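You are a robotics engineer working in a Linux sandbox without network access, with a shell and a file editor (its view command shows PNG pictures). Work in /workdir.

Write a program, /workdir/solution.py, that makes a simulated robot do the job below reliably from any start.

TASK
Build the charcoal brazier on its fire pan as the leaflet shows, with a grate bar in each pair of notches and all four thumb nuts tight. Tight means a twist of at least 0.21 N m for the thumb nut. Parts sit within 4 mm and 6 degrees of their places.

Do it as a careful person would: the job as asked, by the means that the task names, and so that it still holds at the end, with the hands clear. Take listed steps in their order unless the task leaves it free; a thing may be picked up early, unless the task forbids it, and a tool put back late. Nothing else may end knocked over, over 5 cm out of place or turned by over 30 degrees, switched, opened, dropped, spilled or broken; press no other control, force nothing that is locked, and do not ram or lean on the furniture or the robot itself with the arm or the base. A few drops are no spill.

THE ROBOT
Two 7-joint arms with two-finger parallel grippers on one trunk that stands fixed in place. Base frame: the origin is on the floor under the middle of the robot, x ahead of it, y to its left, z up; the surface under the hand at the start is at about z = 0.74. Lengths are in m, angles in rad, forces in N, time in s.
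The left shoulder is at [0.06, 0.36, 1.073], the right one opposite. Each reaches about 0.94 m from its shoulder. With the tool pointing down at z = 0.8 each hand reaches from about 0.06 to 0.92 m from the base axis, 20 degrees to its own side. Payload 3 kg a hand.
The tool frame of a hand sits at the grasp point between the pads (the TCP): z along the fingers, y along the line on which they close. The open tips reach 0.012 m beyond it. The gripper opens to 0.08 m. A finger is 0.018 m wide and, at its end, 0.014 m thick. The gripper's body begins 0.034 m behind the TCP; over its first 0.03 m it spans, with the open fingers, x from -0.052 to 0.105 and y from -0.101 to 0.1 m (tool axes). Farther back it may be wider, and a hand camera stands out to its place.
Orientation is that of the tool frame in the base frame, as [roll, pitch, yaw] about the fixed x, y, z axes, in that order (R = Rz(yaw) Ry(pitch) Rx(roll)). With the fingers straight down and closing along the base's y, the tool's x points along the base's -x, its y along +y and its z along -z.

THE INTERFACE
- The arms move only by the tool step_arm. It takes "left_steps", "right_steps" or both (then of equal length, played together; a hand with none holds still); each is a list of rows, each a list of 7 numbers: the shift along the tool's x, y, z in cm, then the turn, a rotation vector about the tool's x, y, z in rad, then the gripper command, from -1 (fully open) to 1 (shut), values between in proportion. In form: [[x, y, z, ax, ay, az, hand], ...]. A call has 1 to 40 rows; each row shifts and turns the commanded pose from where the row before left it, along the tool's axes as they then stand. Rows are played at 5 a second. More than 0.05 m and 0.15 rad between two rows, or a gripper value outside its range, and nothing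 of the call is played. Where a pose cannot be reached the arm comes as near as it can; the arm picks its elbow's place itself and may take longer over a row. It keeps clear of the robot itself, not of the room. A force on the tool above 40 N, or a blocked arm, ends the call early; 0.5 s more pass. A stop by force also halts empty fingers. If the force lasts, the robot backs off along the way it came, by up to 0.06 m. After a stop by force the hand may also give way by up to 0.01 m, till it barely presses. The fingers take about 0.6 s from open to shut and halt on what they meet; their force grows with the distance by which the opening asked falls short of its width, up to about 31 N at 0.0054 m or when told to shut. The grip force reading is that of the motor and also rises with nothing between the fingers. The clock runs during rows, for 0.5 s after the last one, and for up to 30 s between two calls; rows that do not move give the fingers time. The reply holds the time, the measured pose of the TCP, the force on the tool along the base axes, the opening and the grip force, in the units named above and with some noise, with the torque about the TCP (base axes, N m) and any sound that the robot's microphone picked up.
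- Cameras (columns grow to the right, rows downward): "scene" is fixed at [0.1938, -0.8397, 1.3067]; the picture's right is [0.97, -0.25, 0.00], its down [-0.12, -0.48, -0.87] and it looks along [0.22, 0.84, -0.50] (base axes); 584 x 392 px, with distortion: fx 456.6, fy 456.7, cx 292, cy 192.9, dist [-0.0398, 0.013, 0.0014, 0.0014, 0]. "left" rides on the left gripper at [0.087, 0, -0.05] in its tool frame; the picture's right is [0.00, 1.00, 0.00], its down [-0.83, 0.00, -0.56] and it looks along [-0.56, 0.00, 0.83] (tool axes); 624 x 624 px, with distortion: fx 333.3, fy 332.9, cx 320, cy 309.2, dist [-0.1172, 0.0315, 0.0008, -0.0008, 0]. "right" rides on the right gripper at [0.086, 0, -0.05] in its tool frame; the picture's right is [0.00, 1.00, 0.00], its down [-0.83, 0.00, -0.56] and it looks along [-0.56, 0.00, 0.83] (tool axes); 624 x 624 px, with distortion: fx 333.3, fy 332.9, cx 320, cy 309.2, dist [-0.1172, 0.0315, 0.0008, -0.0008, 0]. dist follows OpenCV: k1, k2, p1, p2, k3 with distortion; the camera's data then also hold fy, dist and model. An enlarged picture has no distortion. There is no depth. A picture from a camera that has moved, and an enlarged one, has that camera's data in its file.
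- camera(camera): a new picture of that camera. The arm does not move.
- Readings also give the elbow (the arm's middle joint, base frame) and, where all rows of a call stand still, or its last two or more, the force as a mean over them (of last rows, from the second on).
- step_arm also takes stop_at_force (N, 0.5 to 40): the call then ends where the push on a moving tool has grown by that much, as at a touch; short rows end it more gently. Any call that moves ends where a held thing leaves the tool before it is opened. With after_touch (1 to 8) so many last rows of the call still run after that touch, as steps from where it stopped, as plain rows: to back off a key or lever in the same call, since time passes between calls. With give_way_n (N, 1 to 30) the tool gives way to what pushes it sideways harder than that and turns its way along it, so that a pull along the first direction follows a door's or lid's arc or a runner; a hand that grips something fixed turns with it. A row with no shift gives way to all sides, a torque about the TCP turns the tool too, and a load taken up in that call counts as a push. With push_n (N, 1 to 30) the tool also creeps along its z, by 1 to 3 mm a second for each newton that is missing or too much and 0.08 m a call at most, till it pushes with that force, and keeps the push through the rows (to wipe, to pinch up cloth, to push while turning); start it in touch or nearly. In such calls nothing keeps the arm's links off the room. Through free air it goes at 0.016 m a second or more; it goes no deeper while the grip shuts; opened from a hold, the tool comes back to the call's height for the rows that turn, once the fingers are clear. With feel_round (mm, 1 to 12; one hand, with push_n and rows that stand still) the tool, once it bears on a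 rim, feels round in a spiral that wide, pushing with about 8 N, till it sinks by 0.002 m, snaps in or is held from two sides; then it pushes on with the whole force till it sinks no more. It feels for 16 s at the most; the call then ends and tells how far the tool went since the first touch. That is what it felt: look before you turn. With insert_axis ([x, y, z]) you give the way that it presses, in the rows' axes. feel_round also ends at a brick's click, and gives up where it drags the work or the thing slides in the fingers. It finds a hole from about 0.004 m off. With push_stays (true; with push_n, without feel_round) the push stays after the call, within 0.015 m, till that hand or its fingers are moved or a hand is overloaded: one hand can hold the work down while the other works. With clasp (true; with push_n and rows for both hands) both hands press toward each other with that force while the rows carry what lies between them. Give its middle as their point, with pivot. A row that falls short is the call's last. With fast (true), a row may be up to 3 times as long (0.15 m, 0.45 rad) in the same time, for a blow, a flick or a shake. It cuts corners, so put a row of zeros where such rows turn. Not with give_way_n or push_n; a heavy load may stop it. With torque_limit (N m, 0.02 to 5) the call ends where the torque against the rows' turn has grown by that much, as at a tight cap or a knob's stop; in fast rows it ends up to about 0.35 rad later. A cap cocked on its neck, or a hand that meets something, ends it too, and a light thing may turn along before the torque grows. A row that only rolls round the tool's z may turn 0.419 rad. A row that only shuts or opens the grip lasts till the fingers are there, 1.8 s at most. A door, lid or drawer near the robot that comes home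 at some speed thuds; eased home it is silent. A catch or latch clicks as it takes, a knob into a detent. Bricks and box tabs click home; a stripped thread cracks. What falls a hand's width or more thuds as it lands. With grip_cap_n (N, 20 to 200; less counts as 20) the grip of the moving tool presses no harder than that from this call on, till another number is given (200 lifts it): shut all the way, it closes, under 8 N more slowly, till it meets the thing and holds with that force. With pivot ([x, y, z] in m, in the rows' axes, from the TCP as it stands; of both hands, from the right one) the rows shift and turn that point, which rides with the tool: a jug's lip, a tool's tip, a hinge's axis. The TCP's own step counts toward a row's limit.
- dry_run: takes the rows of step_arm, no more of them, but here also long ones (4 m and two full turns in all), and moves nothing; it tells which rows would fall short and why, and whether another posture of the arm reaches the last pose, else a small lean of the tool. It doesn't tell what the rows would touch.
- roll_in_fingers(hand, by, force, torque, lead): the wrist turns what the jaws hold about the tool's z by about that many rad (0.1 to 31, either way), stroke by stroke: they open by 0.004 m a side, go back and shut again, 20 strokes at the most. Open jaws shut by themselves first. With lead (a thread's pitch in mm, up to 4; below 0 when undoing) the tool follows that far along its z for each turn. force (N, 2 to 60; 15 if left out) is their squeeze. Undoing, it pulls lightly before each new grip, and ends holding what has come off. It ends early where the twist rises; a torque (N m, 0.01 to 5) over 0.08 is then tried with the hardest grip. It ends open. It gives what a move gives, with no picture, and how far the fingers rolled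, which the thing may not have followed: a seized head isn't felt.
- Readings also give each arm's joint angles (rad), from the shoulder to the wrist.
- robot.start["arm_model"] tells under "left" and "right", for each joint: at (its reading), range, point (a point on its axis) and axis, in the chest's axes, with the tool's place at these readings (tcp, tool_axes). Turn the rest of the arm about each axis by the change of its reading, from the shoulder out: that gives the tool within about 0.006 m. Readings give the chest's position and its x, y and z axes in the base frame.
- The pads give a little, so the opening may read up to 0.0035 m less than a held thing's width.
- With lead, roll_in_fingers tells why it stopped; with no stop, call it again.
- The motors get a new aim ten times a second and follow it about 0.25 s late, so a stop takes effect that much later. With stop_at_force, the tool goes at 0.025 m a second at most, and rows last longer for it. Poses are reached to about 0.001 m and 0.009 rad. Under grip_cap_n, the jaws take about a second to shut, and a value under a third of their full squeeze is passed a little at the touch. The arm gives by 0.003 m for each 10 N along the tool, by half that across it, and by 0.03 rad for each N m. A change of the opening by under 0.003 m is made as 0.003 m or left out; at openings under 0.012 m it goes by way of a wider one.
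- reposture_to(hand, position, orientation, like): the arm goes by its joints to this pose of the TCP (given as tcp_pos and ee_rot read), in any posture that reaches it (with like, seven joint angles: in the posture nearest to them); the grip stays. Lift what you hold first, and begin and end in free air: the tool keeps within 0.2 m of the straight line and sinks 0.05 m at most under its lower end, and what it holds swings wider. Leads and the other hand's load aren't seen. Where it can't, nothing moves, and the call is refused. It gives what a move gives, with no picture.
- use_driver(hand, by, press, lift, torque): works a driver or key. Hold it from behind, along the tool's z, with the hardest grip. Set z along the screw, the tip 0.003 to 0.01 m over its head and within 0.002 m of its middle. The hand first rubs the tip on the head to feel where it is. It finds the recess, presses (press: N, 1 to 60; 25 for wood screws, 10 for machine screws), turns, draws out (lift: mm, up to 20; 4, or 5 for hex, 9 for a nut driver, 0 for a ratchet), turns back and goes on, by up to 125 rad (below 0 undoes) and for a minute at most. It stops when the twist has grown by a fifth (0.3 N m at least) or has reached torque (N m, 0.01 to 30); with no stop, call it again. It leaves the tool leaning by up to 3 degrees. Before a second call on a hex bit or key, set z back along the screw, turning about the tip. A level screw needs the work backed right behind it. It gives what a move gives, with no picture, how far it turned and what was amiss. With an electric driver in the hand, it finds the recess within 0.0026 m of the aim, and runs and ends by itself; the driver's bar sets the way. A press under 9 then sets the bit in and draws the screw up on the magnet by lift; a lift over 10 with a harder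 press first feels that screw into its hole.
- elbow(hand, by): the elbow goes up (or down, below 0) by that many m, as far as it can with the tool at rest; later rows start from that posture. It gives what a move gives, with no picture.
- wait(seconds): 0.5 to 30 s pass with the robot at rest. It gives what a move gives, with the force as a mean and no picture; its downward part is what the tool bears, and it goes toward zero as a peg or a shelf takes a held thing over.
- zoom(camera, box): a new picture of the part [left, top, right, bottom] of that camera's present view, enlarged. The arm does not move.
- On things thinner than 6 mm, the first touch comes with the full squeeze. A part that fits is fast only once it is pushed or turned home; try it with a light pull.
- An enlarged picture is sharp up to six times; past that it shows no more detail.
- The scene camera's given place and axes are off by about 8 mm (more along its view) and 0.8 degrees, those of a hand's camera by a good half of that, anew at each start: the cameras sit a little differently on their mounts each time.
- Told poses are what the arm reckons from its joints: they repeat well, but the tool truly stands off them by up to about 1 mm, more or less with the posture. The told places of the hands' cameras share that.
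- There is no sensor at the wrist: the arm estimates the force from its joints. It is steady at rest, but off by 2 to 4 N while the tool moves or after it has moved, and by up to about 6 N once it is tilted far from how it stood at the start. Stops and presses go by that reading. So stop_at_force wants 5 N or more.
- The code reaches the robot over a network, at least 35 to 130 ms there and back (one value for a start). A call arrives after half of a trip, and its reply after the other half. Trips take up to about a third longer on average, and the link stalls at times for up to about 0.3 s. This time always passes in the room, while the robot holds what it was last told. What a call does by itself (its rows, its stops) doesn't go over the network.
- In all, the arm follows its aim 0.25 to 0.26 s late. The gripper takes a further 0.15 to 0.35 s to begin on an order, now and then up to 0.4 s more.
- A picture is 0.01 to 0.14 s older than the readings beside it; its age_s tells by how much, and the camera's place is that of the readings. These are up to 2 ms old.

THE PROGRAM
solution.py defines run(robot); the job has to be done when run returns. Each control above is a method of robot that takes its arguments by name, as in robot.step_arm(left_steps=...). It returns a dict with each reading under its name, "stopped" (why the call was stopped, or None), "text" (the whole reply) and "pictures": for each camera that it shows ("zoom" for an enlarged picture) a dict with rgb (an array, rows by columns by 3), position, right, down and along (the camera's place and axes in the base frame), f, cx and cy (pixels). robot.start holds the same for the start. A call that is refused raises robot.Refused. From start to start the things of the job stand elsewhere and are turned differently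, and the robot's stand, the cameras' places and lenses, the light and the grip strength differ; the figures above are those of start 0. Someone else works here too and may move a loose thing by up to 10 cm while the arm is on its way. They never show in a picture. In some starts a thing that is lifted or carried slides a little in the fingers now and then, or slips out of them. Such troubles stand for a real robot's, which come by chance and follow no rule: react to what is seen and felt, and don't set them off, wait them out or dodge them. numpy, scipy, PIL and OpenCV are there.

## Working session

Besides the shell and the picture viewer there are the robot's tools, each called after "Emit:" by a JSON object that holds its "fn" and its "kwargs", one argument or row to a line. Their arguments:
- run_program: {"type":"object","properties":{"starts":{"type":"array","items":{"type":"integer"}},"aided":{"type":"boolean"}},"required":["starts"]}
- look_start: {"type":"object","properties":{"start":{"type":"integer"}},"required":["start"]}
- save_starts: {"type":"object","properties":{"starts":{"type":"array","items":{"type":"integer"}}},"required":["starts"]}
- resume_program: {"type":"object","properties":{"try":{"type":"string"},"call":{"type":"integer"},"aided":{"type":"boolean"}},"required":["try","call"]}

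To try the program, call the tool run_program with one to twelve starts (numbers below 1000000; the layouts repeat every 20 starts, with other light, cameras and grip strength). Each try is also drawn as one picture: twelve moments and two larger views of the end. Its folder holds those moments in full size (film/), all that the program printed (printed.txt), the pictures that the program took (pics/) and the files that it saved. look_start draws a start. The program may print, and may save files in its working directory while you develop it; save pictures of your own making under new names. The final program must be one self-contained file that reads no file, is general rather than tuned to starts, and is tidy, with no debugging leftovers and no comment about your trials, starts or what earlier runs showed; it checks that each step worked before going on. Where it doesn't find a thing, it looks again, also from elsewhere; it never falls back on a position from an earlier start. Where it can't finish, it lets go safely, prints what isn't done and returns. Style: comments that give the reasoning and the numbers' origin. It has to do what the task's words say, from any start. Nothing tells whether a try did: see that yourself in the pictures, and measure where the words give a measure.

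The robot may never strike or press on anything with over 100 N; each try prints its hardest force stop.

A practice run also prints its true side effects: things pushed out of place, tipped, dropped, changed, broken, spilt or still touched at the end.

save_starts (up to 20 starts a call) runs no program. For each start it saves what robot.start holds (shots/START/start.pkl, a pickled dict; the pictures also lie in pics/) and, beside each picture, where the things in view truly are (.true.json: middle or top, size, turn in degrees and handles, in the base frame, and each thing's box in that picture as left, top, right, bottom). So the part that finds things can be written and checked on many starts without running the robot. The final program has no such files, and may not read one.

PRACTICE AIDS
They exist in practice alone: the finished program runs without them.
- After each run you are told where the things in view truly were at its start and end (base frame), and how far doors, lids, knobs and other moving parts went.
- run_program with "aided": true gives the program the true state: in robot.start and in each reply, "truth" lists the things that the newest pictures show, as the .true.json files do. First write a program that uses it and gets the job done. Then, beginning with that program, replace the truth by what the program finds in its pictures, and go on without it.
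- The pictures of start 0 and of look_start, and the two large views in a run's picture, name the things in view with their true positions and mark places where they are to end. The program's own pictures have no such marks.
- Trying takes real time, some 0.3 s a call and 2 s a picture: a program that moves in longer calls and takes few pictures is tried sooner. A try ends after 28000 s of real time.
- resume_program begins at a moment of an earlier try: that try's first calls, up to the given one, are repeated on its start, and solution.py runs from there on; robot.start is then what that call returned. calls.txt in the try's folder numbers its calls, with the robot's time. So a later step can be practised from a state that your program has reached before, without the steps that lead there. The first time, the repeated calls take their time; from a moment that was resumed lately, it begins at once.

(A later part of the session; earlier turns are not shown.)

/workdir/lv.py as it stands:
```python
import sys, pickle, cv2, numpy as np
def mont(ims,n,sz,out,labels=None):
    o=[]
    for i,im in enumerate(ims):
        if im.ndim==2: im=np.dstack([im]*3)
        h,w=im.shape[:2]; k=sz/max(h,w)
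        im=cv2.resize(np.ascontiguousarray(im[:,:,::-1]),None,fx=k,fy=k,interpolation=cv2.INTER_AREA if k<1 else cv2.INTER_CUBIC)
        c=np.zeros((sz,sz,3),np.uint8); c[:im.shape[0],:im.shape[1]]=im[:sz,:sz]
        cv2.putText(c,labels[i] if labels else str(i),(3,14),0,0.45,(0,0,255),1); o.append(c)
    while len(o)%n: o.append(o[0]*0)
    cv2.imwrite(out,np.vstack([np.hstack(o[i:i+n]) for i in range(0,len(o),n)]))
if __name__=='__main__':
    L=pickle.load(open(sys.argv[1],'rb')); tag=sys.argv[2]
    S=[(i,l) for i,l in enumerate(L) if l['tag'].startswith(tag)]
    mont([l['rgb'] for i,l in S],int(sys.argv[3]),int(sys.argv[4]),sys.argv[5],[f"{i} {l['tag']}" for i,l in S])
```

```bash
cd /workdir && sed -n 1,345p src/f_*.py
```

```text
# ---------------------------------------------------------------- building

class Handling:
    """How a kind of part is taken and set, in mm: its width between the fingers, the grasp point's
    place along and above its middle, and how far above its seat it first meets the brazier."""

    def __init__(self, width, along, above, entry):
        self.width, self.entry, self.opening = width * MM, entry * MM, (width + 16) * MM
        self.grasp = pose(along * MM, 0, above * MM)


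# Posts and plates are taken 5 mm under their tops, so that the hand stays above the stud tips;
# flat parts with the fingertips 2 mm above the table. Long parts are taken so far off their
# middle that one end lies under the camera, which can then tell where they sit in the fingers.
HANDLING = {POST: Handling(26, 0, 40, 114), WIND: Handling(2.5, -18, 38, 90), SIDE: Handling(2.5, 2, 38, 90),
            BAR: Handling(10, -35, 6, 14), RAIL: Handling(26, -14, 10, 24), NUT: Handling(27.5, 0, 7, 16),
            FALLEN: Handling(26, 0, 2, 0)}
PLATES = WIND, SIDE
# Leaning 42 degrees toward a fallen post's top, the hand clears the table both now and when the post stands.
LEANING = pose(30 * MM, 0, 5 * MM, 0, 0.74)
THREAD = 9 * MM  # a nut drops onto its stud till it stands this high above the rail
PITCH = 1.25 * MM  # of an M8 thread
TWIST = 0.3  # N m; the task's 0.21 and the 0.09 by which the wrist's reading scatters
TRIES = 8  # for each step


def turns(shape):
    """The turns about z after which a part looks the same; for a round one, a choice of them."""
    return [pose(yaw=yaw) for yaw in np.arange(0, 2 * np.pi - 1e-6, shape.period or np.pi / 8)]


def rough_grasps(shape):
    """Grasps that will do to move a part about, the surest first. Tilted further, the hand would
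    meet the part or the table; it is raised by as much as the corner of a fingertip dips."""
    if shape is FALLEN:
        return [pose(yaw=yaw) @ HANDLING[shape].grasp for yaw in (0, np.pi)]
    spots = (0, 35, -35, 70, -70) if shape in (BAR, RAIL) else (0,)
    return [turn @ pose(along * MM, 0, HANDLING[shape].grasp[2, 3] + abs(tilt) * 6 * MM, 0, tilt)
            for along in spots for tilt in (0, 0.3, -0.2, 0.55) for turn in turns(shape)]


def misplacement(part, place):
    """Distance and angle of a part from its place."""
    turn = yaw_of(inv(place.T) @ part.T)
    spare = turn - wrap(turn, part.shape.period) if part.shape.period else turn
    return apart(place.T @ pose(yaw=spare), part.T)


def sits_well(part, place):
    """The task allows 4 mm and 6 degrees; the rest is left for the measurement's error."""
    if part is None:
        return False
    distance, angle = misplacement(part, place)
    return distance < 3 * MM and angle < np.radians(4)


class Builder:
    def __init__(self, robot):
        self.robot = robot
        self.arms = [Arm(robot, "left"), Arm(robot, "right")]
        self.arm = None  # the one at work
        self.bench = Bench()
        self.pan_for = {}  # each arm has its own idea of the pan's place, up to 2 mm from the other's
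        self.origin = None  # where the part in hand was taken from
        self.misses = []  # the poses of parts that were reached for in vain
        self.glances = itertools.cycle((0, 0.5, -0.5))  # the hand's yaw, another for each survey

    # ------------------------------------------------------------ getting about

    def use(self, arm):
        """Only one arm is over the table at a time; the other waits high up at its side."""
        if self.arm not in (None, arm):
            self.park()
        self.arm = arm
        if arm in self.pan_for:
            self.bench.pan.T = self.pan_for[arm]

    def park(self):
        self.travel(pose(0.33, self.arm.sign * 0.85, CRUISE, self.arm.sign * 0.3))

    def route(self, start, target):
        """Up, across and down: above all parts, wherever they may stand, and 20 mm clear of the leaflet."""
        arm, things = self.arm, self.bench.things()
        boxes = hand_boxes(arm.opening)
        if arm.held:
            skin = apply(arm.held.T, arm.held.shape.skin)
            boxes.append(np.array([skin.min(axis=0), skin.max(axis=0)]))
        corners = np.vstack([list(itertools.product(*bounds.T)) for bounds in boxes])
        depth = -min((corners @ T[2, :3]).min() for T in (start, target))
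        for height in np.r_[np.arange(LOW + depth, CRUISE, 0.02), CRUISE]:
            ends = [shift(T, [0, 0, max(0, height - T[2, 3])]) for T in (start, target)]
            if all(room(boxes, T, things) > 0.02 for T in arm.between(*ends, 0.03)):
                break
        return ends + [target]

    def plan(self, *targets):
        """A way that the arm can go through these poses, straight or else by the middle of its
        reach; None if there is none."""
        arm = self.arm
        for via in ([], [pose(0.5, arm.sign * 0.2, 1.0, -arm.sign * 0.8)]):
            stops = [arm.T] + [T for target in targets for T in via + [target]]
            path = [T for start, target in zip(stops, stops[1:]) for T in self.route(start, target)]
            if arm.reaches(*path):
                return path
        return None

    def visit(self, target):
        """Go there if the arm can; returns whether it did."""
        path = self.plan(target)
        if path:
            self.arm.move(*path)
        return bool(path)

    def travel(self, target):
        if not self.visit(target):
            raise Trouble(f"the {self.arm.side} arm finds no way to where it is needed")

    def can_visit(self, arm, *spots):
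        self.use(arm)
        return bool(self.plan(*spots))

    # ------------------------------------------------------------ looking round

    def find_pan(self):
        """The pan's place to within some 5 mm, from its rim."""
        for x, y in ((0.45, 0.08), (0.5, -0.05), (0.5, 0.2)):
            if not self.visit(viewpoint((x, y, TABLE_Z), 0.48, tilt=0.2)):
                continue
            views = [self.arm.look()]
            plan = Plan(views, TABLE_Z + 31 * MM, (0.15, -0.3), (0.8, 0.5), 3 * MM)
            x, y, yaw = plan.matches(PAN.edges, np.radians(np.arange(-90, 90, 2)), 1, (0.05, 0.05))[0]
            T, mark = fit(views, PAN, pose(x, y, TABLE_Z, yaw), [6 * MM, 6 * MM, 15 * MM, 0, 0, 0.03], step=2 * MM)
            if mark > FAINT:
                self.bench.pan = Thing(PAN, pose(T[0, 3], T[1, 3], TABLE_Z, yaw_of(T)))
                self.pan_for = {}
                return
        raise Trouble("the fire pan was not found")

    def sight_stud(self, view, index, reach):
        """An enlarged picture of a stud's tip and the tip's pixel in it, or None."""
        stud = studs_of(self.bench.pan)[index]
        if not view.shows(stud.at):
            return None
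        close = self.arm.zoom(view, stud.at, 0.02)
        T, mark = fit([close], STUD, stud.T, [reach, reach, 0, 0, 0, 0], self.bench.brazier()[5:], step=0.4 * MM)
        return (close, index, close.project(T[:3, 3])) if mark > 0.4 else None

    def calibrate(self):
        """Look at the stud tips from far and near and with the hand turned all ways."""
        arm, pan, sightings = self.arm, self.bench.pan, []
        arm.errors = np.zeros(14)
        quarter = -arm.sign * np.pi / 2
        stations = [(None, yaw * quarter, tilt) for yaw, tilt in ((0, 0.35), (1, 0.35), (2, 0.35), (1, -0.1), (0, -0.1))]
        stations += [(index, yaw * quarter, 0) for index, yaw in ((0, 0), (1, 1), (3, 2), (2, 1))]
        for index, yaw, tilt in stations:
            if index is None:
                station = viewpoint(pan.at + [0, 0, STUD_TOP], 0.27, yaw, tilt)
            else:
                station = viewpoint(studs_of(pan)[index].at, 0.14, yaw, tilt, up=0.05)
            if arm.radius(station) < 0.32 or not arm.reaches(station):
                continue
            arm.move(station)
            view = arm.look()
            # The camera's given place may be 16 mm off at this range until two stations have corrected it.
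            seen = [self.sight_stud(view, i, 16 * MM if len(sightings) < 8 else 8 * MM)
                    for i in (range(4) if index is None else [index])]
            sightings += filter(None, seen)
            if sightings:
                misfit = calibrate(arm, pan, sightings)
        if len(sightings) < 12 or np.median(misfit) > 0.6 * MM:
            raise Trouble(f"the {arm.side} camera could not be calibrated")
        self.pan_for[arm] = pan.T

    def overview(self, yaw):
        """Four steep pictures that cover the arm's half of the table."""
        arm = self.arm
        arm.asked = OPEN
        return [arm.look() for x, y in ((0.66, 0.15), (0.43, 0.15), (0.43, 0.45), (0.66, 0.45))
                if self.visit(pose(x, 0.06 + arm.sign * y, CRUISE, yaw, 0.33))]

    def prepare(self, again):
        """Find the pan, calibrate both cameras on it and find the parts."""
        if again:
            self.arm.unwind()
        for arm in self.arms[::-1]:
            self.use(arm)
            arm.rise(CRUISE - arm.T[2, 3])
        self.find_pan()
        views, yaw = [], next(self.glances)
        for arm in self.arms:
            self.use(arm)
            self.calibrate()
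            views += self.overview(yaw)
        self.bench.update(views)

    def survey(self):
        views, yaw = [], next(self.glances)
        for arm in sorted(self.arms, key=lambda arm: arm is not self.arm):
            self.use(arm)
            views += self.overview(yaw)
        self.bench.update(views)

    def measure_pan(self, yaw=0.0):
        """The pan is loose, so its studs are sighted anew before each part goes in."""
        arm, pan = self.arm, self.bench.pan
        self.travel(viewpoint(pan.at + [0, 0, STUD_TOP], 0.27, yaw, up=0.28))
        view = arm.look()
        for reach in (4 * MM, 14 * MM):
            sightings = list(filter(None, (self.sight_stud(view, index, reach) for index in range(4))))
            T, agreeing = place_pan(pan, sightings) if sightings else (pan.T, 0)
            if agreeing >= 3:
                pan.T = self.pan_for[arm] = T
                return
        raise Trouble("the fire pan is no longer where it was")

    def close_views(self, part):
        """Enlarged pictures of a part from two of its corners, since a plate seen along its length
        tells little of its ends and its height."""
        arm, shape, views, sides = self.arm, part.shape, [], []
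        stations = [(viewpoint(part.at + [0, 0, shape.half[2]], 0.15 + 0.6 * shape.half[0],
                               yaw_of(part.T) + (side + 0.5) * np.pi / 2, tilt), side, tilt)
                    for side in range(4) for tilt in (0, 0.3)]
        arm.asked = OPEN
        for station, side, _ in sorted(stations, key=lambda entry: arm.strain(entry[0]) + entry[2]):
            if len(views) < 2 and side not in sides and room(hand_boxes(OPEN), station, self.bench.things()) > 0.02:
                if self.visit(station):
                    views.append(arm.zoom(arm.look(), apply(part.T, shape.edges[:, :3]), 0.015))
                    sides.append(side)
        return views

    def relocate(self, part, reach, views=None):
        """Measure a resting part again; without views, from where the hand stands."""
        shape = part.shape
        freedom = [reach, reach, 0, 0, 0, min(0.15, reach / shape.half[0]) if shape.period else 0]
        if not views:
            views = [self.arm.look()]
            if shape.half[0] < 0.05:
                views = [self.arm.zoom(views[0], apply(part.T, shape.edges[:, :3]), reach)]
            if shape in PLATES:
                freedom[0] = 0
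        T, mark = fit(views, shape, part.T, freedom, self.bench.things(but=part), about=pose(*part.at, yaw_of(part.T)))
        if mark < shape.seen:
            raise Trouble(f"the {shape.name} is no longer where it was")
        part.T = T

    def measure_held(self):
        """Where the part sits in the fingers."""
        arm, held, shape = self.arm, self.arm.held, self.arm.held.shape
        view = arm.look()
        expected = pose(held.at[0], 0, held.at[2])
        if shape.end is None:
            spots = [apply(expected, shape.edges[:, :3])]
        else:
            top = held.at[2] + shape.half[2]
            spots = [apply(expected, shape.end[:, :3]), [[-0.03, 0, top], [0.06, 0, top]]]
        views = [arm.zoom(view, apply(view.hand, points), 8 * MM) for points in spots]
        # A wide search meets more chance matches, so it has to be clearly the better one.
        narrow, wide = (fit_held(views, shape, expected, slide) for slide in (2 * MM, 8 * MM))
        T, mark = wide if wide[1] > narrow[1] + 0.12 else narrow
        if mark < 0.3:
            raise Trouble(f"the {shape.name} sits askew in the fingers")
        if shape.end is not None:
            # The camera judges the near end's height to about 1.2 mm, and a plate's slope hardly at all.
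            # So a part counts as level, as it was taken, unless that end has clearly moved.
            along, _, up = (apply(T, shape.end[:, :3]) - apply(expected, shape.end[:, :3])).mean(axis=0)
            if abs(up) < 4 * MM:
                T = pose(expected[0, 3] + along, T[1, 3], expected[2, 3], yaw_of(T))
            elif shape in PLATES:
                raise Trouble(f"the {shape.name} has slid in the fingers")
        held.T = T

    def inspect(self, place):
        """The part that lies at or near a place, in the pan's frame, or None."""
        shape, goal = place.shape, self.bench.pan.T @ place.T
        views = self.close_views(Thing(shape, goal))
        screens = [thing for thing in self.bench.brazier() if apart(thing.T, goal)[0] > 5 * MM]
        if not views:
            raise Trouble(f"the {shape.name}'s place cannot be looked at")
        turn = min(0.8, 4 * MM / shape.half[0] + (shape is POST)) if shape.period else 0
        fits = [fit(views, shape, goal, [2 * MM, 2 * MM, 2 * MM, 0, 0, turn], screens, step=0.7 * MM)]
        # A part that did not go home stands higher, a long one with one end or with both.
        slope = 12 * MM / shape.half[0] if shape.end is not None else 0
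        fits.append(fit(views, shape, shift(goal, [0, 0, 8 * MM]), [4 * MM, 3 * MM, 8 * MM, 0, slope, turn / 2],
                        screens, step=0.7 * MM))
        T, mark = max(fits, key=lambda pair: pair[1])
        return Thing(shape, inv(self.bench.pan.T) @ T) if mark > 0.4 else None

    # ------------------------------------------------------------ taking and setting

    def take(self, part, grasp):
        arm, how = self.arm, HANDLING[part.shape]
        self.misses.append(part.T)
        if part.shape in PLATES:
            self.relocate(part, 8 * MM, self.close_views(part))
        arm.asked = how.opening
        self.travel(shift(part.T @ grasp, [0, 0, 0.13]))
        self.relocate(part, 8 * MM)
        arm.move(shift(part.T @ grasp, [0, 0, 0.035]), stride=5 * MM, stop_at_force=10)
        self.relocate(part, 3 * MM)
        arm.approach(part.T @ grasp, [0.025, 0])
        arm.grip(0)
        # The pads give, so the opening reads up to 3.5 mm less than the width.
        if not max(how.width - 4 * MM, MM / 2) < arm.opening < how.width + 2 * MM:
            arm.grip(how.opening)
            raise Trouble(f"the {part.shape.name} did not come between the fingers")
        arm.held, arm.gripped = Thing(part.shape, inv(arm.T) @ part.T), arm.opening
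        self.misses.pop()
        if part in self.bench.loose:
            self.bench.loose.remove(part)
            self.origin = part.T
            arm.rise(0.025, stride=0.01)
        else:
            arm.rise(how.entry + 0.01, stride=5 * MM)

    def lower(self, seat, entry, start=None):
        """Lower the hand to a seat, slowly where the part enters and where it lands; without a start
        from approach, straight down. Returns how far above the seat it came to rest."""
        arm, rows, last = self.arm, [], start
        if start is None:
            last, seat = arm.T, shift(arm.T, [0, 0, seat[2, 3] - arm.T[2, 3]])
        for height, stride in ((entry - 20 * MM, 1.5 * MM), (5 * MM, 4 * MM), (-3 * MM, 1.5 * MM)):
            target = shift(seat, [0, 0, max(height, -3 * MM)])
            if target[2, 3] < last[2, 3]:
                rows += arm.rows([target], stride, start=last)
                last = target
        arm.play(rows, stop_at_force=7)
        return arm.T[2, 3] - seat[2, 3]

    def thread_on(self, seat, entry):
        """Bring a post or a nut down over its stud. The bore leaves 0.5 mm of play, so where it catches
        the hand feels round; not near the seat, though, where that would only drag the pan."""
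        arm, near = self.arm, min(6 * MM, entry / 2)
        short = self.lower(seat, entry, arm.approach(seat, entry + np.array([28, 19, 11, 4]) * MM))
        for _ in range(3):
            if short > near:
                arm.play(arm.still(5), push_n=8, feel_round=2)
                short = self.lower(seat, 0)
        return short <= near

    def probe(self, seat, entry):
        """Lead a long part in by small steps, since 5 N under one end would pivot it in the fingers
        and only readings at rest are that fine. Returns 0 if it went in, else the way along the hand
        (1 or -1) that leads off the end where it landed."""
```

```bash
cd /workdir && sed -n 346,700p src/f_*.py; cat src/y_run.py; cat lg.sh dev.py
```

```text
        arm = self.arm
        last = arm.approach(seat, entry + np.array([20, 13, 6]) * MM)
        force, torque = arm.force, arm.torque
        for height in np.arange(entry + 4.5 * MM, max(entry - 15 * MM, 4 * MM), -1.5 * MM):
            target = shift(seat, [0, 0, height])
            arm.play(arm.rows([target], 0.01, start=last) + arm.still(2))
            last = target
            # The ends are some 0.11 m from the fingers. In free air the sum below scatters by up to 4 N.
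            push, tipping = (arm.force - force) @ seat[:3, :3], (arm.torque - torque) @ seat[:3, 1] / 0.11
            if push[2] + abs(tipping) > 5.5:
                return 1 if push[0] + tipping > 0 else -1
        return 0

    def slot_in(self, seat, entry):
        """Bring a plate, bar or rail down into its seat. Their lead-ins catch an error of about 2 mm,
        so after a landing the next try lies that far to a side."""
        arm, way = self.arm, 0
        for along, across in ((0, 0), (1, 0), (-1, 0), (0, 1), (0, -1), (2, 0)):
            aim = seat @ pose(way * along * 1.7 * MM, across * 1.3 * MM)
            landed = self.probe(aim, entry)
            if not landed:
                # The force estimate of a moving arm may stop it for nothing, so it is given a second go.
                return any(self.lower(aim, 0) < 5 * MM for _ in range(2))
            way = way or landed
            arm.rise(seat[2, 3] + entry + 20 * MM - arm.T[2, 3], stride=5 * MM)
        return False

    def release(self):
        arm = self.arm
        arm.held = None
        arm.grip(arm.opening + 10 * MM)
        arm.rise(0.06, stride=0.02)

    def set_down(self, T):
        """Set the held part on the table, or a plate back in the rack, by touch."""
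        arm, shape = self.arm, self.arm.held.shape
        seat = T @ inv(arm.held.T)
        self.travel(shift(seat, [0, 0, 0.06]))
        if shape not in PLATES or not self.slot_in(seat, 18 * MM):
            self.lower(seat, 0.04, arm.approach(seat, [0.04]))
        self.release()
        self.bench.loose.append(Thing(shape, T))

    def set_in(self, goal):
        """Bring the held part to a pose in the pan's frame; it is still held afterwards."""
        arm, shape = self.arm, self.arm.held.shape
        rest = THREAD if shape is NUT else 0
        entry = HANDLING[shape].entry - rest
        insert = self.thread_on if shape in (POST, NUT) else self.slot_in
        for _ in range(2):
            self.measure_pan(yaw_of(self.bench.pan.T @ goal))
            target = shift(self.bench.pan.T @ goal, [0, 0, rest])
            # A dark plate is measured beside the pan, where its end stands out against the table.
            aside = 0.55 * (target[:2, 3] - self.bench.pan.at[:2]) * (shape in PLATES)
            self.travel(shift(target @ inv(arm.held.T), [*aside, entry + 0.04]))
            self.measure_held()
            seat = target @ inv(arm.held.T)
            if room(hand_boxes(arm.opening)[6:], seat, self.bench.brazier()) < MM:
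                raise Trouble(f"the {shape.name} has slid too far in the fingers")
            arm.move(shift(seat, [0, 0, entry + 0.036]))
            if insert(seat, entry):
                return
            arm.rise(seat[2, 3] + entry + 0.01 - arm.T[2, 3], stride=5 * MM)
        raise Trouble(f"the {shape.name} does not go into its place")

    def reach_round(self, place, height):
        """Put the open fingers round a post or a nut that is on its stud, that far above its place.
        Returns whether there is room for that."""
        how = HANDLING[place.shape]
        # A nut is judged as if it stood on its thread, where the fingertips are clear of the rail.
        raised = Thing(place.shape, shift(place.T, [0, 0, THREAD * (place.shape is NUT)]))
        pan = self.bench.pan.T
        choice = self.choose([Thing(place.shape, pan @ raised.T)], raised)
        if not choice:
            return False
        turn = pose(yaw=yaw_of(inv(pan @ place.T) @ choice[0].T))
        self.measure_pan()
        pick = self.bench.pan.T @ shift(place.T, [0, 0, height]) @ turn @ how.grasp
        self.arm.asked = how.opening
        self.travel(shift(pick, [0, 0, 0.05]))
        self.arm.approach(pick, [0.04, 0.03, 0])
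        return True

    # ------------------------------------------------------------ the nuts

    def holds_fast(self):
        """Turn the nut between the fingers with the hardest grip. While it follows, the opening
        stays that of its flats. Once it takes some 0.4 N m, the fingers ride over its corners,
        which lie every 30 degrees and widen the opening by 0.7 mm."""
        arm, openings = self.arm, []
        arm.move(arm.T @ pose(yaw=0.5))
        arm.grip(0)
        for _ in range(12):
            openings.append(arm.opening)
            if openings[-1] - min(openings) > 0.45 * MM:
                break
            arm.play([[0, 0, 0, 0, 0, 0.09, 1]])
        arm.grip(HANDLING[NUT].opening)
        return openings[-1] - min(openings) > 0.45 * MM

    def screw_down(self, height):
        """Run down the nut that is between the fingers, that high above the rail, and tighten it."""
        arm, arm.held = self.arm, None
        to_go = 2 * np.pi * (height + MM) / PITCH
        for _ in range(16):
            reply = arm.roll(np.clip(to_go, 4, 31), TWIST)
            to_go -= reply["fingers rolled"]
            if arm.opening < HANDLING[NUT].width or to_go < -20:
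                break
            if (reply["stopped"] or to_go < 4) and self.holds_fast():
                return arm.rise(0.04, stride=0.02)
        raise Trouble("the thumb nut does not come tight")

    # ------------------------------------------------------------ choosing, and making room

    def doubt(self, T):
        """How often a part there was reached for in vain; twice as much counts if it was the same way round."""
        return sum(1 + (angle < 0.2) for distance, angle in (apart(T, miss) for miss in self.misses) if distance < 0.015)

    def ways(self, part, place, things):
        """The ways to take a part with room for the hand and to set it in its place: (cost, arm, part,
        its pose, the place in the pan's frame), the last two turned as suits the wrist."""
        how, pan, found = HANDLING[part.shape], self.bench.pan.T, []
        # Folded up close to its foot, an arm has no room to swing the hand round a nut.
        swing = 1.3 if part.shape is NUT else 1
        for arm in self.arms:
            goal = min((place.T @ turn for turn in turns(part.shape)), key=lambda T: arm.strain(pan @ T @ how.grasp))
            for turn in turns(part.shape):
                pick = part.T @ turn @ how.grasp
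                strain = max(arm.strain(pick), swing * arm.strain(pan @ goal @ how.grasp))
                gap = room(hand_boxes(how.opening), pick, things) if strain < 1 else 0
                if gap > 3 * MM:
                    cost = strain + 3 * MM / gap + 0.15 * (arm is not self.arm) + 0.15 * self.doubt(part.T @ turn)
                    found.append((cost, arm, part, part.T @ turn, goal))
        return found

    def choose(self, parts, place):
        """The easiest of these parts and its goal, with the arm for it at work; or None."""
        grasp = HANDLING[place.shape].grasp
        ways = [way for part in parts for way in self.ways(part, place, self.bench.things(but=part))]
        for _, arm, part, T, goal in sorted(ways, key=lambda way: way[0])[:12]:
            if self.can_visit(arm, T @ grasp, self.bench.pan.T @ goal @ grasp):
                part.T = T
                return part, goal
        return None

    def free_spots(self, part, grasp, stance, suits):
        """Poses on the table, the nearest and easiest first, where the arm can put a part and that suit."""
        arm, half, things = self.arm, part.shape.half, self.bench.things(but=part, finished=True)
        spots = [pose(x, y, TABLE_Z, yaw) @ stance for x in np.arange(0.37, 0.72, 0.03)
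                 for y in np.arange(-0.45, 0.52, 0.03) for yaw in np.arange(4) * np.pi / 2]
        for T in sorted(spots, key=lambda T: arm.strain(T @ grasp) + apart(T, part.T)[0]):
            if (arm.strain(T @ grasp) < 0.9 and room([np.array([-half, half])], T, things) > 25 * MM
                    and room(hand_boxes(HANDLING[part.shape].opening), T @ grasp, things) > 10 * MM and suits(T, things)):
                yield T

    def shunt(self, part, grasps, stance, suits):
        """Move a part by one of the grasps to a spot that suits, where it is to rest as stance says
        (its pose at the origin). Returns whether there was a way."""
        things, boxes = self.bench.things(but=part), hand_boxes(HANDLING[part.shape].opening)
        grasps = [grasp for grasp in grasps if room(boxes, part.T @ grasp, things) > 4 * MM]
        for arm in sorted(self.arms, key=lambda arm: arm.strain(part.T)):
            for grasp in [grasp for grasp in grasps if arm.strain(part.T @ grasp) < 1.15][:16]:
                if self.can_visit(arm, part.T @ grasp):
                    for spot in itertools.islice(self.free_spots(part, grasp, stance, suits), 8):
                        if self.can_visit(arm, part.T @ grasp, spot @ grasp):
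                            self.take(part, grasp)
                            self.set_down(spot)
                            return True
        return False

    def handy(self, part, place, things):
        return any(way[0] < 1.2 for way in self.ways(part, place, things))

    def bring_out(self, part, place):
        """Move a part that is cramped, or out of the fitting arm's reach, to a better spot."""
        return self.shunt(part, rough_grasps(part.shape), pose(z=part.shape.half[2]),
                          lambda T, things: self.handy(Thing(part.shape, T), place, things))

    def stand_up(self, fallen, place):
        """Stand a fallen post up; where the leaning hand has no room, lay it down elsewhere first."""
        self.use(min(self.arms, key=lambda arm: arm.strain(pose(*fallen.at))))
        views = self.close_views(fallen)
        self.relocate(fallen, 8 * MM, views)
        fallen.T = max((fallen.T, fallen.T @ pose(yaw=np.pi)), key=lambda T: score(views, FLARE, T, blur=MM / 5))
        if self.shunt(fallen, [LEANING], pose(z=POST.half[2]) @ inv(TOPPLED),
                      lambda T, things: self.handy(Thing(POST, T @ TOPPLED), place, things)):
            self.bench.loose[-1] = Thing(POST, self.bench.loose[-1].T @ TOPPLED)
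            return True
        return self.shunt(fallen, rough_grasps(FALLEN), pose(z=FALLEN.half[2]), lambda T, things: self.arm.strain(
            T @ LEANING) < 0.5 and room(hand_boxes(HANDLING[FALLEN].opening), T @ LEANING, things) > 10 * MM)

    def rake(self, part):
        """Right at an arm's foot there is no room for the hand across a bar. There the shut fingers
        reach behind one end and draw it out; the bar swings about its other end."""
        things, half = self.bench.things(but=part), part.shape.half
        outward = part.T if part.T[0, 1] > 0 else part.T @ pose(yaw=np.pi)
        arm = min(self.arms, key=lambda arm: arm.radius(part.T))
        for swing, along in itertools.product((0.55, 0.4, 0.25, 0.12), (90, -90, 65, -65)):
            pivot = outward @ pose(-np.sign(along) * half[0])
            turned = [pivot @ pose(yaw=np.sign(along) * angle) @ inv(pivot) for angle in np.linspace(0, swing, 8)]
            # Tilted by 0.52 rad, the fingertips are 3 mm above the table and 5 mm behind the part.
            start = outward @ pose(along * MM, -half[1] - 10 * MM, 18 * MM - half[2], np.pi / 2, 0.52)
            path = [turn @ start for turn in turned]
            if (all(room(hand_boxes(0), T, things) > 4 * MM for T in path)
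                    and all(room([np.array([-half, half])], turn @ outward, things) > 8 * MM for turn in turned[1:])
                    and self.can_visit(arm, start, path[-1])):
                arm.asked = 30 * MM
                self.travel(shift(start, [0, 0, 0.1]))
                before = part.T
                self.relocate(part, 8 * MM)
                path = [part.T @ inv(before) @ T for T in path]
                arm.asked = 4 * MM
                arm.approach(path[0], [0.03, 0])
                # A stroke that is cut short still helps; the survey tells how much.
                arm.play(arm.rows(path[1:], 5 * MM), stop_at_force=12)
                arm.move(arm.T @ pose(-5 * MM, 0, 0.05), stride=0.02)
                self.survey()
                return True
        return False

    def make_room(self, again):
        """Move away what the finished walls would keep the hand from."""
        if again:
            self.recover()
        for part in list(self.bench.loose):
            how = HANDLING[part.shape]
            gaps = [room(hand_boxes(how.opening), part.T @ turn @ how.grasp, self.bench.brazier(finished=True))
                    for turn in turns(part.shape)]
            if part.shape in (BAR, RAIL, NUT) and max(gaps) < 6 * MM and self.doubt(part.T) < 3:
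                self.bring_out(part, next(place for place in PLACES if place.shape is part.shape))

    def pick_for(self, place):
        """Choose a loose part for a place, after moving one to where it can be taken if need be."""
        for _ in range(5):
            parts = [part for part in self.bench.loose if part.shape is place.shape]
            choice = self.choose(parts, place)
            if choice:
                return choice
            if place.shape in PLATES or not (
                    any(self.bring_out(part, place) for part in parts)
                    or any(self.rake(part) for part in parts if part.shape in (BAR, RAIL))
                    or any(self.stand_up(part, place) for part in self.bench.loose if part.shape is FALLEN)):
                break
        raise Trouble(f"no {place.shape.name} was found that can be taken")

    # ------------------------------------------------------------ the job

    def put_back(self):
        """Return the held part to where it came from or, if this arm cannot, to a free spot."""
        shape, grasp = self.arm.held.shape, inv(self.arm.held.T)
        spots = [self.origin @ turn for turn in turns(shape)]
        if shape not in PLATES:
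            spots += itertools.islice(self.free_spots(Thing(shape, self.origin), grasp, pose(z=shape.half[2]),
                                                      lambda T, things: True), 4)
        things, boxes = self.bench.things(), hand_boxes(HANDLING[shape].opening)
        self.set_down(next((T for T in spots if room(boxes, T @ grasp, things) > 2 * MM and self.plan(T @ grasp)), self.origin))

    def free_hand(self):
        """Let go, and draw the hand up out of the work."""
        arm = self.arm
        if arm.held:
            self.put_back()
        if arm.asked == 0:
            arm.grip(arm.opening + 10 * MM)
        arm.rise(LOW + 0.03 - arm.T[2, 3], stride=0.01)
        if not self.plan(pose(0.5, arm.sign * 0.2, CRUISE)):
            arm.unwind()

    def recover(self):
        """Get the hand free and find out anew where everything is."""
        arm = self.arm
        self.free_hand()
        try:
            self.measure_pan()
        except Trouble:
            self.find_pan()
            self.measure_pan()
        self.survey()
        self.use(arm)

    def square_posts(self):
        """A plate that catches may twist the posts on their studs; the shutting fingers turn them back."""
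        for place in PLACES[:4]:
            post = self.inspect(place)
            if post and misplacement(post, place)[1] > np.radians(2.5) and self.reach_round(place, 0):
                self.arm.grip(0)
                self.release()

    def fit_part(self, place, stray):
        """Set a part in its place: the stray one that lies there badly, else a loose one."""
        shape = place.shape
        if stray and shape is NUT:
            height = max(0, stray.at[2] - place.at[2])
            if not self.reach_round(place, height):
                raise Trouble("the thumb nut cannot be reached on its stud")
            return self.screw_down(height)
        choice = self.choose([Thing(shape, self.bench.pan.T @ stray.T)], place) if stray else self.pick_for(place)
        if not choice:
            raise Trouble(f"the {shape.name} lies badly and cannot be taken again")
        part, goal = choice
        self.take(part, HANDLING[shape].grasp)
        self.set_in(goal)
        return self.screw_down(THREAD) if shape is NUT else self.release()

    def build_in(self, place, again):
        found = None
        if again:
            self.recover()
            if place.shape in PLATES:
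                self.square_posts()
            found = self.inspect(place)
        # A nut may look right and yet not be tight.
        if not sits_well(found, place) or place.shape is NUT:
            self.fit_part(place, found)
            found = self.inspect(place)
        if not sits_well(found, place):
            raise Trouble(f"the {place.shape.name} does not sit in its place")
        self.bench.note_built(found, self.origin)

    def withdraw(self, again):
        """Leave the table with empty hands."""
        if again and not self.arm.held:
            self.arm.unwind()
        self.free_hand()
        self.park()

    def persist(self, step, *arguments):
        """Do a step, and do it again after a mishap; returns whether it worked out."""
        for attempt in range(TRIES):
            try:
                step(*arguments, again=attempt > 0)
                return True
            except (Trouble, self.robot.Refused) as trouble:
                print(f"Setback: {trouble}.")
        return False


def run(robot):
    builder = Builder(robot)
    if builder.persist(builder.prepare) and builder.persist(builder.make_room):
        for place in PLACES:
            if not builder.persist(builder.build_in, place):
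                break
    if not builder.persist(builder.withdraw):
        print("Not done: the hand could not be got clear of the table.")
    left = [place.shape.name for place in PLACES[len(builder.bench.built):]]
    if left:
        print("Not done. Still to be built in:", ", ".join(f"{left.count(name)} x {name}" for name in dict.fromkeys(left)))
    else:
        print("The brazier is built and its four nuts are tight.")
#!/bin/bash
# lg.sh run [from-call] [to-call] [width]
awk -v n=${2:-0} -v m=${3:-99999} '{c=$1; gsub(/[\[\]]/,"",c); if (c+0>=n && c+0<=m) print}' runs/$1/dbg.txt | grep -v "relocate\|fit#.* inspect\|update\|pick_for [0-9]\|set_in [0-9]\|checkpoint\|PRINT" | sed 's/  */ /g; s/\[ /[/g; s/ [0-9]*s$//; s/ q \[.*//; s/stopped in row . (.* hand): //; s/the force on the tool changed by.*/FORCE/; s/the [a-z]* tool went since the first touch/went/' | cut -c1-${4:-170}
import glob, pickle, numpy as np, cv2, sys
np.set_printoptions(precision=4, suppress=True, linewidth=200)
exec(''.join(open(f).read() for f in sorted(glob.glob('src/[a-y]_*.py'))), globals())
from lv import mont
FLIPD=np.diag([-1.,1,-1])
class FakeArm:
    def __init__(s,l,errors=None):
        s.told=np.eye(4); s.told[:3,:3]=l['R']@FLIPD; s.told[:3,3]=l['p']; s.opening=l['w']; s.errors=np.zeros(13) if errors is None else errors
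    def joint_axes(s): return np.zeros((7,6))
def draw(view,things,screens=(),col=(0,255,255),im=None):
    im=((view.rgb/255.)**0.75*255).astype(np.uint8) if im is None else im
    for t in things:
        e=view.edges_of(t.shape,t.T,[s for s in screens if s is not t])
        for u,v in view.project(apply(t.T,e[:,:3])): cv2.circle(im,(int(u*16),int(v*16)),12,col,-1,cv2.LINE_AA,4)
    return im
def undump(d):
    v=View.__new__(View); v.__dict__.update(d); v.fields={}; return v
def load(s):
    f=glob.glob(f'runs/009_start{s}/log.pkl')+glob.glob(f'runs/007_start{s}/log.pkl')
    o=pickle.load(open(f[0],'rb'))
    return [undump(d) for d in o['survey']], o
def ray(v,uv):
    p=cv2.undistortPoints(np.array([[uv]],float),np.array([[v.f[0],0,v.centre[0]],[0,v.f[1],v.centre[1]],[0,0,1]]),None if v.dist is None else np.array(v.dist))[0,0]
    d=v.T[:3,:3]@np.r_[p,1]; return v.eye,d/np.linalg.norm(d)
def tri(obs):
    A=0;b=0
    for v,uv in obs:
        e,d=ray(v,uv); M=np.eye(3)-np.outer(d,d); A=A+M; b=b+M@e
    return np.linalg.solve(A,b)
def onz(v,uv,z):
    e,d=ray(v,uv); return e+d*(z-e[2])/d[2]
STARTS=[0,1,2,3,4,5,6,7,8,9,11,12,13,14]
SH={x.name:x for x in (POST,WIND,SIDE,BAR,RAIL,NUT,STUD,PAN,RACK,LEAFLET)}
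def p6(T): return np.r_[T[:3,3]*1000,np.degrees(angles(T))].round(1)
def loadfit(run,n):
    V,name,T,fr,scr,about,step,R,m=pickle.load(open(f'runs/{run}/fit{n:03d}.pkl','rb'))
    return [undump(v) for v in V],SH[name],T,[Thing(SH[a],b) for a,b in scr],R
import json
def picview(run,name,errors=None):
    j=json.load(open(f'runs/{run}/pics/{name}.json')); j['rgb']=cv2.imread(f'runs/{run}/pics/{name}.png')[:,:,::-1].copy()
    class A: pass
    a=A(); a.opening=0.08; a.errors=np.zeros(14) if errors is None else np.r_[errors[:6],np.zeros(8)]; a.joint_axes=lambda:np.zeros((8,6))
    cam=np.eye(4); cam[:3,:3]=np.array([j[k] for k in ('right','down','along')]).T; cam[:3,3]=j['position']
    m=np.eye(4); m[:3,:3]=OVER@np.array([[0,1,0],[-.829,0,-.559],[-.559,0,.829]]).T; m[:3,3]=[-.087,0,.05]
    a.told=cam@inv(m); return View(j,a)
def loadck(run,n):
    d=pickle.load(open(f'runs/{run}/ck{n}.pkl','rb')); e=Bench(); x,l,bu,sl=d['bench']; un=lambda t:None if t is None else Thing(SH[t[0]],t[1])
    e.pan,e.leaflet,e.rack=[un(t) for t in x]; e.loose=[un(t) for t in l]; e.built=[un(t) for t in bu]; e.slots=[SLOTS[i] for i in sl]
    return e,[a[0] for a in d['arms']]
```

Emit:
{"fn": "resume_program", "kwargs": {
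  "try": "022_start6",
  "call": 232,
  "aided": true
}}

```text
start 6: the program ran to its end; ended at 311 s after 8 calls; force stops 1, the hardest at 51 N; side effects: none; picture: runs/024_start6/film.png
truly, at the start (base frame, m): grooved post middle [0.26, -0.298, 0.785], turned 150.0 degrees; grate bar middle [0.225, 0.128, 0.748], turned -85.0 degrees; grooved post middle [0.239, -0.388, 0.785], turned -40.0 degrees; grate bar middle [0.284, 0.306, 0.748], turned -92.0 degrees; grooved post middle [0.391, -0.428, 0.785], turned 98.0 degrees; grate bar middle [0.324, 0.29, 0.748], turned -92.0 degrees; grooved post middle [0.549, -0.458, 0.785], turned 18.0 degrees; grate bar middle [0.369, 0.296, 0.748], turned -89.0 degrees; vented wind plate middle [0.477, -0.313, 0.791], turned -98.0 degrees; notched side plate middle [0.388, -0.301, 0.791], turned -98.0 degrees; top rail middle [0.433, 0.245, 0.744], turned -92.0 degrees; vented wind plate middle [0.522, -0.319, 0.791], turned -98.0 degrees; notched side plate middle [0.432, -0.307, 0.791], turned -98.0 degrees; top rail middle [0.537, 0.359, 0.744], turned 60.0 degrees; thumb nut middle [0.531, 0.161, 0.747], turned 156.0 degrees; thumb nut middle [0.33, -0.54, 0.747], turned 109.0 degrees
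truly, at the end (base frame, m): grooved post middle [0.301, -0.323, 0.753], turned 63.0 degrees; grate bar middle [0.225, 0.128, 0.748], turned -85.0 degrees; grooved post middle [0.239, -0.388, 0.785], turned -40.0 degrees; grate bar middle [0.284, 0.306, 0.748], turned -92.0 degrees; grooved post middle [0.391, -0.428, 0.785], turned 98.0 degrees; grate bar middle [0.324, 0.29, 0.748], turned -92.0 degrees; grooved post middle [0.495, 0.075, 0.809], turned 89.0 degrees; grate bar middle [0.369, 0.296, 0.748], turned -89.0 degrees; vented wind plate middle [0.477, -0.313, 0.791], turned -98.0 degrees; notched side plate middle [0.388, -0.301, 0.791], turned -98.0 degrees; top rail middle [0.433, 0.245, 0.744], turned -92.0 degrees; vented wind plate middle [0.522, -0.319, 0.791], turned -98.0 degrees; notched side plate middle [0.432, -0.307, 0.791], turned -98.0 degrees; top rail middle [0.537, 0.359, 0.744], turned 60.0 degrees; thumb nut middle [0.531, 0.161, 0.747], turned 156.0 degrees; thumb nut middle [0.33, -0.54, 0.747], turned 109.0 degrees
ime_s']>1 and 'recover' in open('/workdir/resume.txt').read(): b.recover()
                                                                                    ~~~~~~~~~^^
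  File "solution.py", line 1460, in recover
    self.find_pan()
    ~~~~~~~~~~~~~^^
  File "solution.py", line 1587, in g
    try: r=f(s,*a,**k)
           ~^^^^^^^^^^
  File "solution.py", line 967, in find_pan
    if not self.visit(viewpoint((x, y, TABLE_Z), 0.48, tilt=0.2)):
           ~~~~~~~~~~^^^^^^^^^^^^^^^^^^^^^^^^^^^^^^^^^^^^^^^^^^^^
  File "solution.py", line 951, in visit
    self.arm.move(*path)
    ~~~~~~~~~~~~~^^^^^^^
  File "solution.py", line 605, in move
    raise Trouble(f"the {self.side} arm was stopped: {stopped}")
<run_path>.Trouble: the right arm was stopped: stopped in row 9 (right hand): the force on the tool passed its limit at 51 N (the readings are from after the stop) (hand on the other arm)
```

```bash
cd /workdir && cat runs/024_start6/dbg.txt | cut -c1-400; tail -12 runs/024_start6/calls.txt | cut -c1-300; ls runs/024_start6 runs/024_start6/film
```

```text
[235]   dry travel right: row 2, 3, 4 (row 2: the arm would meet the other arm; short by 0.068 m and 0.0 rad; no clear posture reaches the last pose 
[236]   dry travel right: row 2, 3, 4, 5, 6, 7, 8 (row 2: the arm would meet the other arm; short by 0.01 m and 0.017 rad; no clear posture reaches t
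[236] measure_pan TROUBLE the right arm finds no way to where it is needed
[237]   dry find_pan right: row 2, 3, 4, 5 (row 2: the arm would meet the other arm; short by 0.011 m and 0.0 rad; no clear posture reaches the last po
[238]   dry find_pan right: row 2, 3, 4, 5, 6, 7, 8 (row 2: the arm would meet the other arm; short by 0.01 m and 0.017 rad; no clear posture reaches t
[240]    step_arm right p [ 0.4247 -0.3611  1.1173] F [-0.5, -0.8, 0.2] w 0.0796 |  stops so far: 1, the hardest at 51 N stopped in row 9 (right hand): the force on the tool passed its limit at 51 N (the readings are from after the stop) (hand on the other arm); the commanded pose is now the measured one
[240] find_pan TROUBLE the right arm was stopped: stopped in row 9 (right hand): the force on the tool passed its limit at 51 N (the readings are from after the stop) (hand on the other arm)
[240] PRINT ime_s']>1 and 'recover' in open('/workdir/resume.txt').read(): b.recover()
                                                                                    ~~~~~~~~~^^
  File "solution.py", line 1460, in recover
    self.find_pan()
    ~~~~~~~~~~~~~^^
  File "solution.py", line 1587, in g
    try: r=f(s,*a,**k)
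           ~^^^^^^^^^^
  File "solution.py", line 967, in find_pan
    if not self.visit(viewpoint((x, y, TABLE_Z), 0.48, tilt=0.2)):
           ~~~~~~~~~~^^^^^^^^^^^^^^^^^^^^^^^^^^^^^^^^^^^^^^^^^^^^
  File "solution.py", line 951, in visit
    self.arm.move(*path)
    ~~~~~~~~~~~~~^^^^^^^
  File "solution.py", line 605, in move
    raise Trouble(f"the {self.side} arm was stopped: {stopped}")
<run_path>.Trouble: the right arm was stopped: stopped in row 9 (right hand): the force on the tool passed its limit at 51 N (the readings are from after the stop) (hand on the other arm)

229 297.8 s step_arm
230 299.4 s step_arm
231 301.0 s step_arm
232 304.3 s step_arm
233 305.4 s step_arm
234 305.5 s dry_run
235 305.6 s dry_run
236 305.8 s dry_run
237 305.9 s dry_run
238 306.1 s dry_run
239 306.2 s dry_run
240 310.6 s step_arm
runs/024_start6:
calls.txt
dbg.txt
film
film.png
printed.txt
solution.py

runs/024_start6/film:
00_0s.png
01_19s.png
02_39s.png
03_50s.png
04_68s.png
05_87s.png
06_107s.png
07_152s.png
08_184s.png
09_207s.png
10_267s.png
11_311s.png
```

View /workdir/runs/024_start6/film.png

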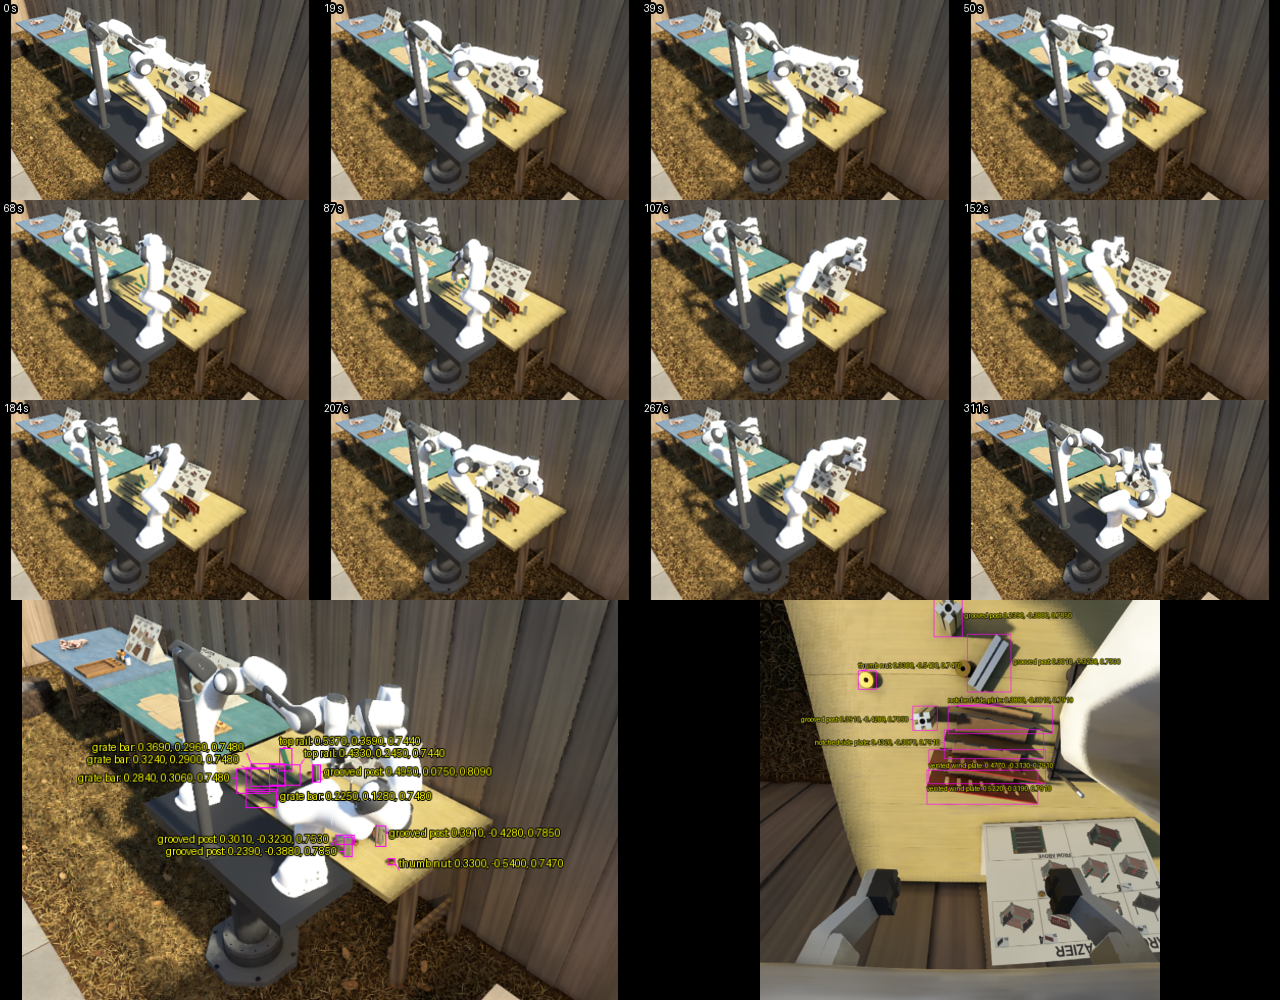

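```bash
cd /workdir && ./lg.sh 022_start6 150 330 220; ls runs/022_start6/ck*
```

```text
[150] fit#8 held 0.82 [0.5 -39.8] -> [-0.4 -1.3 -39.3 0. -0. -0.1]
[150] fit#9 held 0.82 [0.5 -39.8] -> [-0.5 -1.3 -39.3 -0. -0. -0.1]
[155] lower 98.1 [] [-0.1 -0.1 98.1 0.3 0.1 0. ] [-2. 0.5 1.6]
[156] step_arm right p [0.4952 0.0752 0.8644] F [-0.6, -0.3, 0.7] w 0.026 | went: [0.0002, 0.0004, -0.0802]
[157] lower 0.5 [] [0.2 -0. 0.5 -0.5 -0.2 -0.2] [-1. -0.6 6.3]
[167] inspect [-0.5 0.7 -0.4 -0.6 0. 0. ]
[172] step_arm left p [0.2585 -0.2994 1.0634] F [3.4, 2.6, 2.9] w 0.042 | left hand out of reach, approached as far as the arm can: row 26 (row 26: the arm would meet the other arm; short by 0.035 m and 0.0 rad) 
[175] step_arm left p [0.2585 -0.2994 1.0633] F [2.3, 2.8, 2.9] w 0.042 | left hand out of reach, approached as far as the arm can: row 1 (row 1: the arm would meet the other arm; short by 0.034 m and 0.0 rad) 
[178] step_arm left p [0.2585 -0.2993 1.0633] F [2.4, 2.8, 2.9] w 0.042 | left hand out of reach, approached as far as the arm can: row 1 (row 1: the arm would meet the other arm; short by 0.005 m and 0.0 rad) 
[179] step_arm left p [0.2585 -0.2993 1.0633] F [2.3, 2.8, 2.9] w 0.042 | left hand out of reach, approached as far as the arm can: row 1 (row 1: the arm would meet the other arm; short by 0.005 m and 0.0 rad) 
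[180] step_arm left p [0.2585 -0.2994 1.0633] F [2.4, 2.8, 2.9] w 0.042 | left hand out of reach, approached as far as the arm can: row 1 (row 1: the arm would meet the other arm; short by 0.005 m and 0.0 rad) 
[181] step_arm left p [0.2585 -0.2993 1.0633] F [2.4, 2.9, 2.8] w 0.042 | left hand out of reach, approached as far as the arm can: row 1 (row 1: the arm would meet the other arm; short by 0.005 m and 0.0 rad) 
[183] take TROUBLE the post did not come between the fingers
[190] measure_pan [399.7 -39.9 -0.1] [0.75, 0.7, 0.69, 0.56] #17
[218] inspect None
[231] step_arm left p [0.259 -0.2984 0.8505] F [3.5, 1.6, -0.8] w 0.0 | the held thing left the tool; the commanded pose is now the measured one
[231] take TROUBLE the post slipped out of the fingers
[238] measure_pan [399.4 -40.1 -0.1] [0.74, 0.66, 0.67, 0.56] #25
[266] inspect None
[277] take right post [392.3 -428.2 97.6] w 0.026 g 23.2 F [-2.3 0.5 -1.9]
[279] true in hand [1. -0.2 -36.7] tilt 1
[283] measure_pan [401.5 -40.6 -0.2] [0.76, 0.58, 0.76, 0.57] #33
[285] true in hand [0.7 0.5 -37. ] tilt 0
[286] fit#34 held 0.79 [0.4 -39.6] -> [0.2 -0.9 -39.4 -0.1 -0.1 0.1]
[286] fit#35 held 0.79 [0.4 -39.6] -> [0.3 -0.9 -39.4 -0.1 -0.1 0.1]
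[292] lower 0.2 [] [-0.4 -0.4 0.2 -0. 0.1 -0.1] [-0.6 -1.2 0.2]
[302] inspect [0.2 0. -0.4 -0.1 0. 0. ]
[306] dry choose left: row 6 (row 6: the arm would meet the other arm; short by 0.1 m and 0.0 rad; another posture of the arm reaches the last pose
[307] dry choose left: row 6 (row 6: the arm would meet the other arm; short by 0.11 m and 0.0 rad; another posture of the arm reaches the last pos
[308] dry choose left: row 7 (row 7: the arm would meet the other arm; short by 0.1 m and 0.0 rad; another posture of the arm reaches the last pose
[309] dry shunt left: row 7 (row 7: the arm would meet the other arm; short by 0.1 m and 0.0 rad; another posture of the arm reaches the last pose
[310] dry shunt left: row 6 (row 6: the arm would meet the other arm; short by 0.1 m and 0.0 rad; another posture of the arm reaches the last pose
[311] dry shunt left: row 6 (row 6: the arm would meet the other arm; short by 0.11 m and 0.0 rad; another posture of the arm reaches the last pos
[312] dry shunt left: row 7, 8, 9 (row 7: the arm would meet the other arm; short by 0.021 m and 0.087 rad; no clear posture reaches the last pose
[313] dry shunt left: row 5, 6, 7 (row 5: the arm would meet the other arm; short by 0.034 m and 0.07 rad; no clear posture reaches the last pose 
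[314] dry shunt left: row 5, 6, 7 (row 5: the arm is stretched; short by 0.027 m and 0.017 rad; no clear posture reaches the last pose from here; 
[315] dry shunt left: row 7, 9 (row 7: the arm is stretched; short by 0.007 m and 0.035 rad; no clear posture reaches the last pose from here; it 
[327] take left post [237.7 -387.9 49.8] w 0.026 g 23.1 F [3.2 0.9 -0.8]
[330] lower -0.5 [] [-0.5 -0.1 -0.4 -0. 0.1 -0.1] [1. -1.5 3.2]
runs/022_start6/ck130.pkl
runs/022_start6/ck168.pkl
runs/022_start6/ck303.pkl
runs/022_start6/ck370.pkl
```

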